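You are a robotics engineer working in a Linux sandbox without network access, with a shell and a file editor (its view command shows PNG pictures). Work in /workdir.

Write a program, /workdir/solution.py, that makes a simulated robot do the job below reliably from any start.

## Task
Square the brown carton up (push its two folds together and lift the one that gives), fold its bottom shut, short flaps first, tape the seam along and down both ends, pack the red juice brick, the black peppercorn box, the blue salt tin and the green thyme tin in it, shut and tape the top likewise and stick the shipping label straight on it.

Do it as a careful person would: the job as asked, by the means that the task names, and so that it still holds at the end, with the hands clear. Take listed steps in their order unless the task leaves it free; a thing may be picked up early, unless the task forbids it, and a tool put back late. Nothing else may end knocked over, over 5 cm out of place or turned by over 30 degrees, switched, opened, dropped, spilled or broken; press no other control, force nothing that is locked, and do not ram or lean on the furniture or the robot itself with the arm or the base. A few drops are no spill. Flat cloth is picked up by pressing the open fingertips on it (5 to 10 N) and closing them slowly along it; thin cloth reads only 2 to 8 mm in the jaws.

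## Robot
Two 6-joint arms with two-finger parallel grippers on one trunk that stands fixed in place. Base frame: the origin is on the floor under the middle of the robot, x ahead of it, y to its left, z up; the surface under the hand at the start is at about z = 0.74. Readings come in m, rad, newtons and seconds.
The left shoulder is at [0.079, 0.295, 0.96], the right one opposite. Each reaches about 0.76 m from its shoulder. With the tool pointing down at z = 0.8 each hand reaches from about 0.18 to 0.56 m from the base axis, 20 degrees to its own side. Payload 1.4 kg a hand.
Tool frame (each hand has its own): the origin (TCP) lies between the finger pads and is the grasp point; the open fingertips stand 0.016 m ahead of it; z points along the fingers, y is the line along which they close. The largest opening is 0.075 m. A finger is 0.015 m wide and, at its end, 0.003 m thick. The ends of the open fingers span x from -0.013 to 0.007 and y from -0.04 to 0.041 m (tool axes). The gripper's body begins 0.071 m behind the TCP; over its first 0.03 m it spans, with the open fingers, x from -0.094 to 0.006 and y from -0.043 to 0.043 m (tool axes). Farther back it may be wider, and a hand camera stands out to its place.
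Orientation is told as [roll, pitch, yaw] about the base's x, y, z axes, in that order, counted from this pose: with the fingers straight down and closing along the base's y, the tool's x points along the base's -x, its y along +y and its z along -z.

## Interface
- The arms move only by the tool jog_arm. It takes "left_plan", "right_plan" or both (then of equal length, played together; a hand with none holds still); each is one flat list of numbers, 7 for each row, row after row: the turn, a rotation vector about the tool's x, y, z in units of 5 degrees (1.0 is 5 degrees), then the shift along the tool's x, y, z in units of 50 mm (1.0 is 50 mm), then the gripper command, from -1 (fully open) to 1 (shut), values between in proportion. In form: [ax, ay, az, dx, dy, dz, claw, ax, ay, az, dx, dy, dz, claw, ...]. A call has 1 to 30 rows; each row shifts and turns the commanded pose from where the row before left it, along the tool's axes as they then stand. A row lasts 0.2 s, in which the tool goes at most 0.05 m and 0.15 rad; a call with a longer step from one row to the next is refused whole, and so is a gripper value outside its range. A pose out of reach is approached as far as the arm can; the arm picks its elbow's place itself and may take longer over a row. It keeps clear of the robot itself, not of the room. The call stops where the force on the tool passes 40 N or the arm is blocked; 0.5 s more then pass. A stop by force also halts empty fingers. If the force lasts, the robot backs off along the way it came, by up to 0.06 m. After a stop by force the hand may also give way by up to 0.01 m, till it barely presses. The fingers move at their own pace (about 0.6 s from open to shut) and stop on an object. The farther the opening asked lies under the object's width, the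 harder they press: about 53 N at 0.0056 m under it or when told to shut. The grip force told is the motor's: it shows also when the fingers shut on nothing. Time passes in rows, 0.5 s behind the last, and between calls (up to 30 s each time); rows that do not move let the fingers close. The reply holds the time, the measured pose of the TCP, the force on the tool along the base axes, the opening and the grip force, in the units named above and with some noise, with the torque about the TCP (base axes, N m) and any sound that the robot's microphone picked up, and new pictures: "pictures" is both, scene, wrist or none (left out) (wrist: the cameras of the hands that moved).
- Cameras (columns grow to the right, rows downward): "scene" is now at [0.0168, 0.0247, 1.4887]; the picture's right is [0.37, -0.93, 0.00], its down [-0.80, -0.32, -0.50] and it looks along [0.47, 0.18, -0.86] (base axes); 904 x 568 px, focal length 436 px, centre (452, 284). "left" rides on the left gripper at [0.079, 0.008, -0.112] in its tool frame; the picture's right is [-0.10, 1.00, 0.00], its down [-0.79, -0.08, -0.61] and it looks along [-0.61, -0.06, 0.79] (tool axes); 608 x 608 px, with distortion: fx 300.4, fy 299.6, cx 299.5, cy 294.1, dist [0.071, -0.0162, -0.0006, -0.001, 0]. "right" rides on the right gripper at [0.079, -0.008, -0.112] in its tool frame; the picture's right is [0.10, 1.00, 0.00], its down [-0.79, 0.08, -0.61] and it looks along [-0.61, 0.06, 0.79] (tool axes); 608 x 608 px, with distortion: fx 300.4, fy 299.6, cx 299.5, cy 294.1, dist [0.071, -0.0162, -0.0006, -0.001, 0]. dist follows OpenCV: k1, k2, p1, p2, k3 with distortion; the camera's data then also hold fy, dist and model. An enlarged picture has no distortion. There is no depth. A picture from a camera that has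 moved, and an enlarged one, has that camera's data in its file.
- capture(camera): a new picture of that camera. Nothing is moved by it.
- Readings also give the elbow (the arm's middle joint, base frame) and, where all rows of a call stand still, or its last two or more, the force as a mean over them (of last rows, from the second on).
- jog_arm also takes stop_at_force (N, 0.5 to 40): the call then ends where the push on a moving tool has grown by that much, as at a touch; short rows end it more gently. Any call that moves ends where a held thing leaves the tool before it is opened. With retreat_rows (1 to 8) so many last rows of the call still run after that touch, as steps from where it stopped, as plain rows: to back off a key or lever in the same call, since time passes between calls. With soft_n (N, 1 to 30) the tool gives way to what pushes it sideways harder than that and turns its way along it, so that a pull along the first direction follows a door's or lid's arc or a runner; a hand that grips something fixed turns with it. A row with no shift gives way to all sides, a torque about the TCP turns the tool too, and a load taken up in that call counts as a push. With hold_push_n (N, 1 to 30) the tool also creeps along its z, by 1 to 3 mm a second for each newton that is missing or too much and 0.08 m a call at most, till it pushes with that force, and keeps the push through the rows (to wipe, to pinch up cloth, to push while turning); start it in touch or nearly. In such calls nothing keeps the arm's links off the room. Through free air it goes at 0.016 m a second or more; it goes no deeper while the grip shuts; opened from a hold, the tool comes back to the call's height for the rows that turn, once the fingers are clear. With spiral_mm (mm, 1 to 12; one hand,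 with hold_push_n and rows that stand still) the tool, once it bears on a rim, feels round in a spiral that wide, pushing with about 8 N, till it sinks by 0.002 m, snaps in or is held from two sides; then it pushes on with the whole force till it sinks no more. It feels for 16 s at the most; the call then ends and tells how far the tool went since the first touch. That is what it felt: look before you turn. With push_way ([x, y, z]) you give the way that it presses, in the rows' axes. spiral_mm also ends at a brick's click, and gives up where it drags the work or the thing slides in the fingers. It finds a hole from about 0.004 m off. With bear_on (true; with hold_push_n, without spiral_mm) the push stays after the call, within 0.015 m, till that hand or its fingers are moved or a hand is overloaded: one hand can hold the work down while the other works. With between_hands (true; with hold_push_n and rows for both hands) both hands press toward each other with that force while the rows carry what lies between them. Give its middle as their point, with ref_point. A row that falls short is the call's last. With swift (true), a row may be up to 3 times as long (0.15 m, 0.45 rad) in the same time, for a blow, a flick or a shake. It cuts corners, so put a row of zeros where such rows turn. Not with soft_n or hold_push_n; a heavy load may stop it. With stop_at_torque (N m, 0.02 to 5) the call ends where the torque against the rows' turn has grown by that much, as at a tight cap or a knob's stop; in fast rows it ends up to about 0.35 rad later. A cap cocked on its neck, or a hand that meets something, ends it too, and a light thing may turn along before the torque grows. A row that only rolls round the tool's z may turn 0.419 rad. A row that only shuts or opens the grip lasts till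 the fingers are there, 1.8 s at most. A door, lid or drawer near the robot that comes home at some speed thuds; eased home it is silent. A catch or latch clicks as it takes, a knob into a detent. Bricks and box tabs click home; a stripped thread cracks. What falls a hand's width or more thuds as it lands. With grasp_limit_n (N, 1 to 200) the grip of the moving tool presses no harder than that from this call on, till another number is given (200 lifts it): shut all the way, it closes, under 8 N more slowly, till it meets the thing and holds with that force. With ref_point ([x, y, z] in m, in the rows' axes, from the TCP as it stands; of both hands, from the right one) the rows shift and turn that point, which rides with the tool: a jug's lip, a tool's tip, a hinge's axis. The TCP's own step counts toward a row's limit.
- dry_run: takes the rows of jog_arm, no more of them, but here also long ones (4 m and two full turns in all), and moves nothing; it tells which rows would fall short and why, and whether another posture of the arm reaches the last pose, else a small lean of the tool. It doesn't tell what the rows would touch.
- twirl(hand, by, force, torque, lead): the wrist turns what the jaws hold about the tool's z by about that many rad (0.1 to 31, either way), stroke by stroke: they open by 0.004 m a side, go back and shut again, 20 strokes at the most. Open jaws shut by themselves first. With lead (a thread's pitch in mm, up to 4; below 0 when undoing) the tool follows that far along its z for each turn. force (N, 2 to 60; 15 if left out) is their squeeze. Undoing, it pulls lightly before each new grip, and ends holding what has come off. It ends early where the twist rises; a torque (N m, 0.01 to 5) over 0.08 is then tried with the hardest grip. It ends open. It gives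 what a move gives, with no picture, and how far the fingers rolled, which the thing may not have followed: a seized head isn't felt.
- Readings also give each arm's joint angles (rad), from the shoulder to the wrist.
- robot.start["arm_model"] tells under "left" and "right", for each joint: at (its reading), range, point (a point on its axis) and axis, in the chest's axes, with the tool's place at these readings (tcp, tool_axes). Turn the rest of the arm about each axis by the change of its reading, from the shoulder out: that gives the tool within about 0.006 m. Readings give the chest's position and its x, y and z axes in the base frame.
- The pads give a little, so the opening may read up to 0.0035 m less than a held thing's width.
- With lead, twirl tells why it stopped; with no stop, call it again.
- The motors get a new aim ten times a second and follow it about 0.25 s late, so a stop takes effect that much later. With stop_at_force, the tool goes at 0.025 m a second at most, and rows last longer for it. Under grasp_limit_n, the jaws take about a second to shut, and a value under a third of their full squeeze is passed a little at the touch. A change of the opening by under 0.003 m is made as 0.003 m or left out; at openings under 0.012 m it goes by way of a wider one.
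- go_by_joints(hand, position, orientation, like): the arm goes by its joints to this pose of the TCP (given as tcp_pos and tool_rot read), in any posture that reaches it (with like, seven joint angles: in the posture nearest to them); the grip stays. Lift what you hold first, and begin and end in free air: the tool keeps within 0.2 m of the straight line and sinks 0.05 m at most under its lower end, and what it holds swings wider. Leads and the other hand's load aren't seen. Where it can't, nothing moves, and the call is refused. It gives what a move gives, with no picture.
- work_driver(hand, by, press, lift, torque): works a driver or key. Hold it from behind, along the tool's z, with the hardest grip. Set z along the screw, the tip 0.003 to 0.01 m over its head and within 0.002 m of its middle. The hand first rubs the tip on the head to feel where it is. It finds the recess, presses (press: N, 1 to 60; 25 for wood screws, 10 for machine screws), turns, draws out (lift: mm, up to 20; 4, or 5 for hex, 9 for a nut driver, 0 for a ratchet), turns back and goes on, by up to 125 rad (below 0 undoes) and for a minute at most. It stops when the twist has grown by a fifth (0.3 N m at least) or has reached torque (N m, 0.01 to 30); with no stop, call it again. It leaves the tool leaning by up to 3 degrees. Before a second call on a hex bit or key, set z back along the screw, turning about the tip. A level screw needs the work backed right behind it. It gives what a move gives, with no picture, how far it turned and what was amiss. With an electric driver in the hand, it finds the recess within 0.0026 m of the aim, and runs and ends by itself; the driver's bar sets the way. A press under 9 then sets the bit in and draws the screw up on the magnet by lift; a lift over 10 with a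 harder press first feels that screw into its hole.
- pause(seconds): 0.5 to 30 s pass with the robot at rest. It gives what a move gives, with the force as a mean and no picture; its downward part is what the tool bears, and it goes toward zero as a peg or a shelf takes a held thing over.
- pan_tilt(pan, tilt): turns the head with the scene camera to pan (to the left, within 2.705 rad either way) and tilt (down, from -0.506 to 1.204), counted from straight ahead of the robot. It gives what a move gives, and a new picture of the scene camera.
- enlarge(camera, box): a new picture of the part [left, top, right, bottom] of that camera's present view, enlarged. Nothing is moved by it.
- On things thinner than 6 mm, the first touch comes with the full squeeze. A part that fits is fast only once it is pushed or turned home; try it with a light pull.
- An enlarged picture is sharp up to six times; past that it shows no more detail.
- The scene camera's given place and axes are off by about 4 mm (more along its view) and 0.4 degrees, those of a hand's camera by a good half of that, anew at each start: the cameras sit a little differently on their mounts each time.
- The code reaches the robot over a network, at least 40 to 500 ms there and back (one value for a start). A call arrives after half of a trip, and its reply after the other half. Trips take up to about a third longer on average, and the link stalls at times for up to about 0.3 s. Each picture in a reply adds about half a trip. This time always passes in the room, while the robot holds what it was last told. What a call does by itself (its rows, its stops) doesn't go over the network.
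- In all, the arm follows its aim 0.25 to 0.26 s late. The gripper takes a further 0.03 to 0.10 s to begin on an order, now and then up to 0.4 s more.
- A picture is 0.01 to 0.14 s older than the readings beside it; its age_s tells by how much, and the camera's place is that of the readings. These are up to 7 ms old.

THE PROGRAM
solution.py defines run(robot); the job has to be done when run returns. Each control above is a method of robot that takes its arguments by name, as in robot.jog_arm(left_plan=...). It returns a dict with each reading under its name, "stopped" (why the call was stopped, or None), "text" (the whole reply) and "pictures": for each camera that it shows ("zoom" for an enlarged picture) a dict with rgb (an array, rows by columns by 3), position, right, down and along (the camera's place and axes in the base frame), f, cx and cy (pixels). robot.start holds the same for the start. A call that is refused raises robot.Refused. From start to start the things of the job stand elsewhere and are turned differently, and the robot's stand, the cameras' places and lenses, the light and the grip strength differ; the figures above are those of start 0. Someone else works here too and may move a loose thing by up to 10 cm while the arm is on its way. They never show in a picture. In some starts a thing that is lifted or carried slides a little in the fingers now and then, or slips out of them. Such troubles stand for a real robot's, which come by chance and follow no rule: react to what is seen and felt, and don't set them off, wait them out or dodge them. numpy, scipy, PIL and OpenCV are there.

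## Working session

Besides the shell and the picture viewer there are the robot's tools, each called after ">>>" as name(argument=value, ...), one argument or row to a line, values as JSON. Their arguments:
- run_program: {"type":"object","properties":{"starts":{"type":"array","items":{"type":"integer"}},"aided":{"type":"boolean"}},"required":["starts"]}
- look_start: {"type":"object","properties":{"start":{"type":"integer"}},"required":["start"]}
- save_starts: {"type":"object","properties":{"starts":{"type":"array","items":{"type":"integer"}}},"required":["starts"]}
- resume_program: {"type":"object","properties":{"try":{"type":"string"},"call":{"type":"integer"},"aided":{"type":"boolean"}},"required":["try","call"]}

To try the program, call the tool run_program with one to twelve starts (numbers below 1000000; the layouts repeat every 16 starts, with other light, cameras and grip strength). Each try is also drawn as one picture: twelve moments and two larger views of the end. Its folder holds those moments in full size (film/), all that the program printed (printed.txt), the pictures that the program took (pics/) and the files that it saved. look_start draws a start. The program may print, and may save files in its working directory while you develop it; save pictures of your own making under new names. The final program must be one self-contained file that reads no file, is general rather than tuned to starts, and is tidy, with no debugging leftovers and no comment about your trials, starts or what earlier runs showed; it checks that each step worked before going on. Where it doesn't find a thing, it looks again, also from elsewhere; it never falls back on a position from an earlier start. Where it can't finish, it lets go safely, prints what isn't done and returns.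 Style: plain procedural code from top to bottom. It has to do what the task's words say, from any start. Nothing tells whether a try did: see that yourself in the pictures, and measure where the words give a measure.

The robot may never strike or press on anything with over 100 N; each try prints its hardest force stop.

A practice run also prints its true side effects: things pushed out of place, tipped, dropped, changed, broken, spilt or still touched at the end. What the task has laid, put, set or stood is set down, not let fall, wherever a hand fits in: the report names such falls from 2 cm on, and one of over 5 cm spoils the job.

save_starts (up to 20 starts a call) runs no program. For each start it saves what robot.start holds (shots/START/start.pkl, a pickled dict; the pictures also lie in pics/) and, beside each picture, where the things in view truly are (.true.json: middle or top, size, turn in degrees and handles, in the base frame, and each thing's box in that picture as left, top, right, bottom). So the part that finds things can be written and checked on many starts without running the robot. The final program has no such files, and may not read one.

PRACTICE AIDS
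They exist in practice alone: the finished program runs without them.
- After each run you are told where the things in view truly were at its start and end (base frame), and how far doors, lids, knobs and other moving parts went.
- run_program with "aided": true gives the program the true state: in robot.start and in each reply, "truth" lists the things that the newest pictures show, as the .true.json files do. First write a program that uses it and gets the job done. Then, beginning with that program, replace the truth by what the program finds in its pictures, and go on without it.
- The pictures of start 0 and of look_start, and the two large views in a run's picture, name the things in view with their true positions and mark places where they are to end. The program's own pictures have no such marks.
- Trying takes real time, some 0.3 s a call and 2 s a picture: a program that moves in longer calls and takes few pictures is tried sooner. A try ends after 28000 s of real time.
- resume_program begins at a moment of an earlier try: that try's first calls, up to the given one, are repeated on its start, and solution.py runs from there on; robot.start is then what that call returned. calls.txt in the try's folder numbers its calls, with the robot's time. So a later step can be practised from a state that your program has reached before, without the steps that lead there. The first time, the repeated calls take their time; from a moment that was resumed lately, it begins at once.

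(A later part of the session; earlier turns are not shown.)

```bash
cd /workdir && wc -l src/*.py && cat src/i_room.py && cat src/j_run.py && cat b.sh
```

```text
   311 src/a_arm.py
   134 src/b_see.py
   177 src/c_find.py
   269 src/d_square.py
    71 src/e_gun.py
   222 src/f_fold.py
   110 src/g_tape.py
   188 src/h_pack.py
    52 src/i_label.py
    75 src/i_room.py
    41 src/j_run.py
    49 src/z_dev.py
  1699 total
# ---- making room on a crowded table
def drawing_way(name, top, step):
    """The best way for the right hand's open fingertips to ride on this point of a thing's top, by this step."""
    out = heading(top - BASE['right']) / D; stops = (0, 0.04), (0, 0), (0.5, 0), (1, 0), (1, 0.04)
    options = ways(lambda lean, aside, camera: [tool(lean, out + aside, camera, top + part * step + up * Z) for part, up in stops], (0, 10, 20), (0, 40, -40), (180, 0))
    return pick('right', np.eye(4), options, 0.01, width=0.055, skip=[name])
def draw_along(name, top, step):
    """Press on a thing's top, and draw it along the table by this step."""
    (above, *way, off), _ = best(drawing_way(name, top, step))[0]
    travel('right', above, 0.055); servo('right', shifted(way[0], 0.012 * Z)); push('right', way[0], -8 * Z); push('right', way, 2 * unit(step) - 8 * Z, 0.04)
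    for force in (3.5, 5, 6.5, 8):
        loc(way[-1], 'drawn')  # dev
        if dot(way[-1][:3, 3] - tip('right'), unit(step)) > 0.005: push('right', way[-1], force * unit(step) - 8 * Z, 0.04)
    lift_off('right', way[-1], (off - way[-1])[:3, 3])
def free_gun():
    """If the gun lies too near the robot to be gripped, draw it away; it will be put back as near its place as the hand gets."""
    def reach(G): return max(gun_reach(grip, G) for grip in GRIPS)
    def draw_gun():
        now = S['at']['gun']; draw_along('gun', at(now @ ROLL[0], 0, 0, ROLL[1][2]), 0.06 * away); set_thing('gun', shifted(now, 0.05 * away))
    def drawn():
        park(); locate('gun')
        return reach(S['at']['gun']) > 0.3
    if reach(S['at']['gun']) > -0.3: return
    spots = [shifted(S['at']['gun'] @ frame(rz(turn * D), 0 * Z), 0.03 * level(a * D)) for turn in (0, 12, -12) for a in range(0, 360, 30)]
    S['home']['gun'] = max(spots, key=lambda G: reach(G) + reach(between(S['at']['gun'], G, 0.7))); away = unit((S['home']['gun'] - S['at']['gun'])[:3, 3]); persist(draw_gun, drawn)
def lane(G):
    """The room that the label's feeder takes up on its way between this frame and the one beside its own place."""
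    home = S['home']['label']; x, y, _ = at(inv(home), G[:3, 3])
    return home @ offset(x, y / 2, 0) @ FEEDER[0], FEEDER[1] + abs(y) / 2 * Y
def slide_feeder(goal):
    """Push the label's feeder along one of its axes into this frame, a step at a time; pushing a little upward eases it."""
    def rest(): return (goal - S['at']['label'])[:3, 3]
    axis = max([*goal[:3, :2].T, *-goal[:3, :2].T], key=lambda axis: dot(axis, rest())); aside = np.cross(Z, axis); doubt = {'left': 0.25, 'right': 0}
    for tries in range(20):
        way = dot(rest(), axis); force = 11.5 * axis + 3.5 * Z + np.clip(100 * dot(rest(), aside), -3, 3) * aside
        if way < 0.01: return
        choices = [(axis, min(far, way + min(0.006 * tries, 0.014)), force, hand) for far in (0.15, 0.1, 0.05) for hand in HANDS]
        how = search(lambda how: [shoving_way('label', *how)[1]], choices, [0.45 - 3 * far + doubt[hand] for _, far, _, hand in choices])[0]
        if attempt(shove, 'label', *how): let_go()
        park(); locate('label'); doubt[how[3]] += 0.15 * (dot(rest(), axis) > way - 0.012)
    raise Failed("the label's feeder does not slide")
def clear_table():
    """Plan where the carton is to be opened, and move the items, the label's feeder and the gun that would be in the way."""
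    free_gun(); things = dict(S['things']); home = S['at']['label']
    for name in ('gun', *ITEMS): del S['things'][name]
    def rate(G):
        set_thing('label', G); yield 1 if G is home else clearance([lane(G)], 'label') / 0.008
        yield search(opening_rating, *opening_spots())[1]
    shifts = [V(x, y * side, 0) for x, y in ((0.027, 0.027), (0.028, 0.3), (0.028, 0.35), (0.028, 0.4)) for side in (1, -1)]
    aside = search(rate, [home] + [home @ offset(*shift) for shift in shifts], np.r_[0, 0.5 + norm(np.array(shifts))])[0]
    set_thing('label', aside); goal = search(opening_rating, *opening_spots())[0]
    P('  feeder', np.round(at(inv(home), aside[:3, 3]), 3), 'opening', np.round(goal[:2, 3], 3), round(heading(goal[:3, 0]) / D))  # dev
    S['busy'] = [lane(aside), *panels(*raised(goal, 135)), *[(T @ SHEET[0], SHEET[1]) for T in sheet_path(sheet(), goal)[0]]]; set_thing('label', home); S['things'] = things
    for least in (0.5, -np.inf):
        names = [name for name in ITEMS if handy(name, S['things'][name][0][0]) < least or aside is not home and aloof(S['at'][name]) < 0]
        while names: move_item(names.pop(np.argmax([any_grasp(name, S['things'][name][0][0])[1] for name in names])), PACKING)
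    for G in (home @ offset(at(inv(home), aside[:3, 3])[0], 0, 0), aside) * (aside is not home): slide_feeder(G)
    clear_gun()
def feeder_back():
    """Draw the carton out of the way to the label if need be, and slide the label's feeder back if it is far from its place."""
    home, now = S['home']['label'], S['at']['label']; K, *shape = carton_state()
    def away(): return norm((S['at']['label'] - home)[:3, 3]) > 0.047
    def clear(): return min(box_gap(lane(now), at(T, CORNERS * half)).min() for T, half in S['things']['carton'])
    def rate(step):
        set_carton(shifted(K, step), *shape); yield min(clear() - 0.02, clearance(S['things']['carton']), inside(at(S['K'], CORNERS * V(0.1, 0.07, 0)))) / 0.025
        yield drawing_way('carton', seam(K)[:3, 3], step)[1]
        yield best_label_grip()[1]
    def draw_carton(): draw_along('carton', seam(S['K'])[:3, 3], spot - S['K'][:3, 3]); set_carton(frame(S['K'][:3, :3], spot), *shape)
    if not away() and best_label_grip()[1] > -0.2: return
    goal = home @ offset(0.015, 0, 0) if away() else now
    steps = spread_over(np.eye(4), V(0.21, 0.21), 0.03); set_thing('label', goal); spot = K[:3, 3] + search(rate, steps, norm(steps))[0]; set_thing('label', now); set_carton(K, *shape)
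    P('  spot', np.round(spot, 3))  # dev
    persist(draw_carton, lambda: measure() and norm(spot - S['K'][:3, 3]) < 0.02); locate('label')
    if away(): slide_feeder(goal)
    if away(): raise Failed("the label's feeder is not back in its place")
# ---- the job
def work_rating(K):
    """How well the upper end can be folded and taped with the carton in this frame."""
    end = upper_end(K); left, right = sides(K, (0, 2)); flaps = turned(S['flaps'], end, {left: -47 * D, ends(K)[0]: -52 * D * end})
    creased = turned(flaps, end, {1: 48 * D, 3: 48 * D}); locked = turned(flaps, end, {1: 86 * D, 3: 86 * D, left: 44 * D})
    if end: yield clearance(panels(K, S['skew'], turned(flaps, end, {left: -85 * D}))) / 0.05
    yield from (way[1] for way in taping_ways(K, locked))
    yield from (way[1] + 0.3 for way in [*[crease_way('right', K, flaps, i) for i in (1, 3)], *locking_ways(K, creased), *long_flap_ways(K, locked, right)])
def stand(end):
    """Stand the carton where the hands can work on it, with this end up."""
    spots = np.array(list(itertools.product(V(0.405, 0.42, 0.435) + 0.015 * end, np.arange(-0.085 + 0.04 * end, 0.06, 0.02), (160, 155, 165) + (-20, -25, -15) * end)))
    prices = 3 * norm(spots[:, :2] - V(0.42 + 0.015 * end, -0.045)) + np.abs(spots[:, 2] % 180 - 160) / 150
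    def rate(K):
        yield carton_path(S['K'], K)[1]
        yield from work_rating(K)
        yield max(way[1] for way in carry_ways(K, end)) + 0.1
    S['spot'] = make_room(rate, [standing(x, y, turn * D, end) for x, y, turn in spots], prices)[0]; bring(S['spot'])
def turn_over():
    def tipped():
        measure(1, 6); K = S['K']
        if K[2, 2] < -0.7 and not tape_shows(()): set_carton(resting(K @ frame(ry(np.pi), 0 * Z), S['skew'], S['flaps']), S['skew'], S['flaps']); measure(1, 6)
        return S['K'][2, 2] > -0.7
    persist(tip_over, tipped)
    mark('tipped')  # dev
    stand(1)
STEPS = [('finding the things', survey), ('making room', clear_table), ('squaring the carton up', square_up), ('standing it bottom up', lambda: stand(0)),
         ('folding the bottom', shut_end), ('taping the bottom', tape_seam), ('turning the carton over', turn_over), ('packing', pack), ('folding the top', shut_end), ('taping the top', tape_seam),
         ('putting the gun back', lambda: move_gun(S['home']['gun'])), ('putting the feeder back', feeder_back), ('sticking the label on', stick_label)]
def run(robot):
    begin(robot)
    first = restore()  # dev
    for k, (name, step) in enumerate(STEPS):
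        if k < first or k > LAST: continue  # dev
        S['step'] = k; P('BEGIN', name, S['n'], round(S['last']['t']))  # dev
        trouble = attempt(step)
        if trouble:
            let_go(); attempt(park); print('Stopped, as %s. Not done: %s.' % (trouble, ', '.join(name for name, _ in STEPS[k:])))
            P('FAILED', name, trouble)  # dev
            return
        S['step'] = k + 1; mark('s%d' % (k + 1))  # dev
    P('DONE')  # dev
# b.sh [last step] [run mark]
L=${1:-99}; [ $# -gt 0 ] && shift; python mk.py src/*.py "$@"; sed -i "s/^LAST = 99/LAST = $L/" solution.py; python -m pyflakes solution.py 2>/dev/null; python -c "import solution"
```

```bash
cd /workdir && cat src/h_pack.py
```

```text
# ---- packing
FLOOR = TABLE + 2 * BOARD + 0.001
SLOTS = {'red juice brick': (-0.05, 0.034), 'black peppercorn box': (-0.05, -0.034), 'blue salt tin': (0.035, 0.034), 'green thyme tin': (0.035, -0.034)}
def bending_ways(K, flaps, i, angle):
    boards = panels(K, S['skew'], flaps); F, half = boards.pop(8 + (i + 2) % 4)
    steps = [turned(flaps, 1, {i: a}) for a in np.linspace(flaps[1, i], angle * D, 9)]
    def way(*how):
        T = pinch(half[0], *how)
        return [shifted(T, -0.05 * T[:3, 2]), T]
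    R, rating = pick('right', F, ways(way, (1, -1), (120, 105, 135), half[0] - V(0.012, 0.027), (1, -1)), 0.012, width=0.03, skip=['arm'], carton=boards); yield R, rating, steps
    pitches = [(p, q) for p in (0, -10, -20, -30) for q in (-20, -30)]
    L, rating = sweep('left', K, i, steps, 0.02, 0.058, pitches, ROLLS, (0, -0.02, 0.02), R, V(-0.04, 0, 0.13) if i % 2 else V(0, 0, 0.09), -1); yield L, rating, steps
def bend_flap(i, angle):
    """Hold the carton by the opposite top flap, and bend this one outward to this angle, from which it springs back."""
    K = S['K']; ((above, hold), _, steps), (L, _, _) = best(*bending_ways(K, S['flaps'], i, angle))
    pinch_flap('right', above, hold); travel('left', L[0], 0.02); follow(K, {'left': (i, L, 0.02, 5 if i % 2 else 7)}, steps, hold, -1)
    go('left', L[-3], L[-4], L[-5], L[-1]); push('right', hold, 0 * Z); jaws('right', 0.03); go('right', above)
    set_carton(K, S['skew'], turned(steps[-1], 1, {i: angle / 2 * D}))
def bend(i, angle):
    work(lambda: bend_flap(i, angle), lambda: measure(1, some_flaps(1, [i], 10)) and S['flaps'][1, i] < -25 * D)
def item_grip(half, grasp, turn=0):
    """The hand's pose in an item's frame: the jaws close along its y, on its upper part."""
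    lean, along, twist = grasp
    return frame(rz(turn * D), 0 * Z) @ tool(lean, twist, 180, (half[0] - half[1]) * along, 0, half[2] - 0.017)
def item_balls(half): return np.column_stack([np.vstack([CORNERS, CORNERS[::2] * V(1, 0, 1), CORNERS[::2] * V(0, 1, 1)]) * (half - 0.006), np.full(16, 0.006)])
def jaws_for(half): return min(2 * half[1] + 0.022, 0.075)
# A grasp is the fingers' lean, their place along the item and their twist; the awkward ones only serve to move an item.
GRASPS = [(lean, 0.5, 0) for lean in (0, 8, 15, 22, -8, 32)]
AWKWARD = [(lean, along, twist) for twist in (0, 14, -14) for along in (0.5, -1) for lean in (-24, 15, 28, 40)]
HOLDS = list(itertools.product(GRASPS, HANDS))
def taking_way(name, G, grasp, hand):
    """The best way down onto this item in this frame, by this grasp."""
    half = S['things'][name][0][1]; turns = range(0, 360, 20) if abs(half[0] - half[1]) < 0.001 else (0, 180)
    return pick(hand, G, ways(lambda t: [shifted(item_grip(half, grasp, t), z * Z) for z in (0.08, 0)], turns), 0.008, width=jaws_for(half), skip=[name])
def take_item(name, grasp, hand):
    G, half = S['things'][name][0]; (_, grip), _ = best(taking_way(name, G, grasp, hand))[0]
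    take(hand, name, inv(G) @ grip, jaws_for(half), 2 * half[1], 10); carry(hand, inv(item_grip(half, grasp)), item_balls(half)); S['load'][hand] = Z, 0 * Z
    go(hand, shifted(pose(hand), 0.08 * Z))
def any_grasp(name, G, hands=HANDS):
    """The best grasp and hand for this item in this frame, and their rating."""
    choices = [(grasp, hand) for grasp in GRASPS + AWKWARD for hand in hands]
    return search(lambda how: [taking_way(name, G, *how)[1]], choices, np.arange(len(choices)) * 0.005)
def bulk(name): return box(S['K'], LENGTH + 2 * BOARD, WIDTH + 2 * BOARD, HEIGHT) if name == 'carton' else S['things'][name][0]
def shoving_width(name): return min(2 * bulk(name)[1][1] - 0.025, 0.07)
def shoving_way(name, axis, far, force, hand):
    """The best way for both fingertips to push a thing so far along this axis, with this force from behind."""
    G, half = bulk(name); step = far * axis; behind = G[:3, 3] - half[2] * Z - axis * (dot(np.abs(axis @ G[:3, :3]), half) + 0.005)
    stops = (0, 0.015, 0.09), (0, 0.015, 0), (0, 0, 0), (0.5, 0, 0), (1, 0, 0), (1, 0.015, 0), (1, 0.015, 0.045), (1, 0.015, 0.09)
    def way(pitch, roll, camera, height):
        R = rz(heading(axis)) @ rx(roll * D) @ aim_axes(pitch * D, 0, camera * D); flank = (2 - height) * half[2] * max(-np.tan(pitch * D), 0)
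        return [frame(R, behind + part * step - (back + flank) * axis + height * half[2] * Z - up * unit(R[:, 2] - 0.5 * Z)) for part, back, up in stops]
    options = ways(way, (55, 45, 30, 15, 0, -10, -20), (0, 15, -15, 30, -30, 45, -45), (0, 180), (0.7, 1, 1.35))
    moving = [(np.array([shifted(T, part * step) for part, _, _ in stops]), half) for T, half in S['things'][name]]
    return pick(hand, np.eye(4), options, 0.004, force, width=shoving_width(name), skip={name} - {'carton'}, touch=['carton'], tips=8, carton=moving + S['things']['carton'] * (name != 'carton'))
def shove(name, axis, far, force, hand):
    """Push a thing along the table with about this force, harder while it lags."""
    (near, behind, *on, back, _, off), _ = best(shoving_way(name, axis, far, force, hand))[0]; step = far * axis
    P('  shove', name, hand, np.round(step, 3), round(_, 1))  # dev
    travel(hand, near, shoving_width(name)); go(hand, between(near, behind, 0.8)); servo(hand, behind, limit=5); part = 0.7
    for T in on:
        push(hand, T, part * force, 0.04)
        while part < 1.35 and dot(T[:3, 3] - tip(hand), axis) > 0.004: part += 0.12; push(hand, T, part * force, 0.04)
    loc(on[-1], 'shoved')  # dev
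    if name == 'carton': set_carton(shifted(S['K'], step), S['skew'], S['flaps'])
    else: set_thing(name, shifted(S['at'][name], step))
    push(hand, back, 0 * Z); go(hand, off)
def shove_item(name):
    """Push an item that cannot be gripped where it lies along the table, to where it can."""
    G, half = S['things'][name][0]; choices = [(level(a * D), far, 2 * level(a * D), hand) for far in (0.04, 0.08, 0.12) for a in range(0, 360, 15) for hand in HANDS]
    def rate(how):
        T = shifted(G, how[0] * how[1]); yield min(inside(T[:3, 3]) - 0.04, clearance([(between(G, T, t), half) for t in (0.33, 0.67, 1)], name) + 0.004) / 0.008
        yield any_grasp(name, T)[1]
        yield shoving_way(name, *how)[1]
    shove(name, *search(rate, choices, [3 * how[1] for how in choices])[0]); park(); locate(name)
# About where the carton will stand open for packing.
PACKING = place(0.44, -0.03, 160 * D) @ offset(0, 0, HEIGHT / 2 + BOARD)
def handy(name, G):
    """How well an item in this frame can be taken while the carton stands open for packing."""
    things = S['things']; S['things'] = dict(things, carton=panels(PACKING, 90 * D, V((90, 90, 90, 90), (-45, -52, 0, 0)) * D))
    rating = min(box_gap(b, G[:3, 3])[0] for b in S['things']['carton']) / 0.08, search(lambda how: [taking_way(name, G, *how)[1]], HOLDS[:8], np.zeros(8))[1]; S['things'] = things
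    return min(rating)
def aloof(G):
    """How well an item in this frame keeps out of the room that the opening will take up."""
    return min([box_gap(b, G[:3, 3])[0] for b in S['busy']], default=1) / 0.04 - 1
def move_item(name, work):
    """Set an item down on a free spot, far from the place of the work, and handy for packing if there is such a spot; else where the other hand can take it on."""
    def carry_item():
        locate(name)
        if any_grasp(name, S['things'][name][0][0])[1] < 0: shove_item(name)
        G, half = S['things'][name][0]; grasps = {hand: any_grasp(name, G, [hand]) for hand in HANDS}; choices, prices = [], []
        def rate(how):
            T, grasp, hand = how
            yield min(grasps[hand][1] + 0.3, max(aloof(T), 0.3))
            yield min(inside(T[:3, 3]) - 0.04, clearance([(shifted(T, half[2] * Z), half), (T, half)], name) - 0.015) / 0.02
            yield taking_way(name, T, grasp, hand)[1]
            yield max(handy(name, T), 0.4)
            if aloof(T) < 0: yield max(0.05, *[taking_way(name, T, plain, OTHER[hand])[1] - 0.6 for plain in GRASPS[:3]])
        for ((grasp, hand), _), p in itertools.product(grasps.values(), spread_over(S['at']['table'] @ offset(0, 0, half[2]), TOP[1], 0.025)):
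            for turn in (0, 0.6, -0.6)[:1 + 2 * int(half[0] > half[1])] * int(0.22 < norm((p - BASE[hand])[:2]) < 0.56):
                choices.append((frame(rz(heading(p - BASE['left' if p[1] > -0.15 else 'right']) + turn), p), grasp, hand))
                prices.append(0.5 - min(norm(p[:2] - work[:2, 3]), 0.45) + 0.02 * min((GRASPS + AWKWARD).index(grasp), 8) + 0.03 * (hand == 'right'))
        (goal, grasp, hand), rating = search(rate, choices, prices); (_, down), _ = best(taking_way(name, goal, grasp, hand))[0]
        P('  item', name, hand, np.round(G[:2, 3], 3), np.round(goal[:2, 3], 3), grasp, round(rating, 2))  # dev
        if rating < 0: raise Failed('there is no free spot for the %s' % name)
        take_item(name, grasp, hand); _, G, T = S['taken'][hand]; S['taken'][hand] = name, down @ inv(T) @ G, down; put_back(hand)
    def seen():
        park(); locate(name)
        return True
    persist(carry_item, seen, 4, strict=True)
def plan_room(rate, choices, prices):
    """The best choice, its rating, and the items that have to be moved for it, if that helps much."""
    choice, rating = search(rate, choices, prices); items = {name: S['things'].pop(name) for name in ITEMS if name in S['things'] and rating < 0.75}; in_the_way = []
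    other, better = search(rate, choices, prices) if items else (choice, rating)
    if better > rating + 0.25:
        choice, rating = other, better
        for name in items:
            S['things'][name] = items[name]
            if search(rate, [choice], [0])[1] < rating - 0.15: in_the_way.append(name); del S['things'][name]
    S['things'].update(items)
    return choice, rating, in_the_way
def make_room(rate, choices, prices):
    """The best of these frames for the carton and its rating, with the items moved out of its way."""
    choice, rating, in_the_way = plan_room(rate, choices, prices)
    for name in in_the_way: move_item(name, choice)
    return choice, rating
def floor(): return frame(rz(heading(np.sign(S['K'][0, 0]) * S['K'][:3, 0])), V(*S['K'][:2, 3], FLOOR))
def slots(name):
    """The places for an item, on the carton's floor or on what is packed, and their prices; its own corner is cheapest."""
    own = V(*SLOTS[name], 0); free = [V(x, y, 0) for x in (-0.065, -0.05, -0.025, 0, 0.02, 0.035, 0.05, 0.065) for y in (0.034, -0.034)]
    tops = [at(inv(floor()), at(T, 0, 0, half[2])) for T, half in S['packed'].values() if T[2, 3] < FLOOR + 0.03]
    return free + tops, [(norm(p - own) > 0) * 0.3 + norm(p - own) for p in free] + [0.55] * len(tops)
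def packing_ways(name, slot, grasp, hand):
    """The best way to take this item by this grasp, and to set it on this place in the carton."""
    G, half = S['things'][name][0]; grip = item_grip(half, grasp)
    yield taking_way(name, G, grasp, hand)
    def way(tilt, pitch, turn, du, lean):
        T = frame(rx(tilt * D) @ ry(pitch * D) @ rz(turn * D), slot + V(du, 0, half[2] + 0.015)) @ grip; entry, mouth = tool(lean, 0, 180, -0.06, 0, 0.207), tool(lean, 0, 180, -0.02, 0, 0.152)
        over = shifted(T, V(0, -T[1, 2] * 0.03, 0.04))
        return [entry, mouth, between(mouth, over, 0.6), over, T]
    options = ways(way, np.copysign(V(12, 17, 22), slot[1]), (0, 6, -6, 12), (0, 10, -10), (0, 0.006, -0.006), (15, 25)); carry(hand, inv(grip), item_balls(half))
    rated = pick(hand, floor(), options, 0.01, width=2 * half[1] + 0.008, skip=[name]); carry(hand, None, None)
    yield rated
def put_in(name):
    """Take an item gently, and set it down in its corner of the carton."""
    def plan(): return search(lambda how: (r for _, r in packing_ways(name, slot, *how)), HOLDS, [0.02 * GRASPS.index(grasp) + 0.2 * (grasp[0] > 30) + 0.1 * HANDS.index(hand) for grasp, hand in HOLDS])
    def fit(slot): return search(lambda grasp: [list(packing_ways(name, slot, grasp, 'left'))[1][1]], GRASPS[:3], np.arange(3) * 0.1)[1]
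    def lower():
        go(hand, way[1]); servo(hand, way[1], 1); go(hand, *way[2:4], speed=0.08); servo(hand, way[3], limit=6)
        go(hand, way[4], speed=0.05); push(hand, shifted(way[4], -0.012 * Z), -3 * Z); T = pose(hand) @ inv(item_grip(half, grasp))
        loc(np.eye(4), name)  # dev
        if T[2, 3] > FLOOR + slot[2] + half[2] + 0.022 or opening(hand) < half[1]: raise Failed('the %s does not get to the bottom' % name)
        release(hand, 2 * half[1] + 0.01); S['packed'][name] = frame(rz(heading(T[:3, 0])), V(*T[:2, 3], FLOOR + slot[2] + half[2])), half
        P('   item', TR.get(name), np.round(T[:3, 3], 3))  # dev
    locate(name); slot = search(lambda slot: [fit(slot) + 0.75], *slots(name))[0]; room = fit(slot); (grasp, hand), rating = plan()
    P('  slot', name, slot, round(room, 2), hand, grasp, round(rating, 2))  # dev
    if rating < min(0.5, room - 0.25): move_item(name, S['K']); (grasp, hand), rating = plan()
    _, (way, _) = best(*packing_ways(name, slot, grasp, hand)); half = S['things'][name][0][1]
    take_item(name, grasp, hand); travel(hand, way[0], speed=0.15); trouble = attempt(lower)
    go(hand, *[T for T in way[:0:-1] if T[2, 3] > tip(hand)[2] - 0.015], way[0])
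    if trouble: raise Failed(trouble)
# The items' red and blue against their green, as logarithms, beyond those of the card.
TINTS = {None: (0, 0), 'red juice brick': (0.7, 0.3), 'black peppercorn box': (-0.2, 0.28), 'blue salt tin': (-0.55, 0.6), 'green thyme tin': (-0.5, 0)}
def seen_inside(pic):
    """The boxes round the items that show on the carton's floor."""
    F = floor() @ offset(-0.09, -0.07, 0); grid = np.stack(np.meshgrid(np.arange(180), np.arange(140), [34]), -1)[:, :, 0] / 1000; found = {}
    tint = np.log(sample(cv2.GaussianBlur(pic['rgb'], (0, 0), 1.5), pixel(pic, at(F, grid))) + 4); tint = tint[..., ::2] - tint[..., 1:2]; tint -= np.median(tint, (0, 1))
    nearest = norm(tint[:, :, None] - np.array(list(TINTS.values()))).argmin(-1); taken = np.zeros(nearest.shape, np.uint8)
    for name in ITEMS:
        mask = np.uint8(cv2.blur(np.float32(nearest == list(TINTS).index(name)) * (1 - taken), (15, 15)) > 0.4)
        for rim in cv2.findContours(mask, cv2.RETR_EXTERNAL, cv2.CHAIN_APPROX_SIMPLE)[0]:
            if cv2.contourArea(rim) < 650: continue
            middle, size, turn = cv2.minAreaRect(rim); height = ITEMS[name][2]; cv2.drawContours(taken, [rim], -1, 1, cv2.FILLED); cv2.drawContours(taken, [rim], -1, 1, 7)
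            found[name] = box(F @ frame(rz(turn * D), V(*middle, height * 500) / 1000), *V(*size) / 1000, height)
    return found
def is_packed(name):
    """Look into the carton, and note where the items have come to lie."""
    park(); seen = seen_inside(close_up(S['K'][:3, 3], 0.14))
    P('  inside', *[(n[:3], np.round(at(inv(floor()), T[:3, 3])[:2], 3), np.round(half[:2] * 2, 3)) for n, (T, half) in seen.items()])  # dev
    for n in seen.keys() & {name, *S['packed']}:
        if n not in S['packed'] or S['packed'][n][0][2, 3] < FLOOR + 0.045: S['packed'][n] = seen[n]; S['at'].pop(n, None); S['things'].pop(n, None)
    S['things']['packed'] = list(S['packed'].values())
    return measure() and name in S['packed']
def pack():
    """Spread the top flaps that are in the way, and put the items in."""
    S['packed'] = {}; bend(sides(S['K'], (0, 2))[0], -85); bend(ends(S['K'])[0], -110)
    mark('spread')  # dev
    for name in SLOTS: work(lambda: put_in(name), lambda: is_packed(name))
    del S['things']['packed']
```

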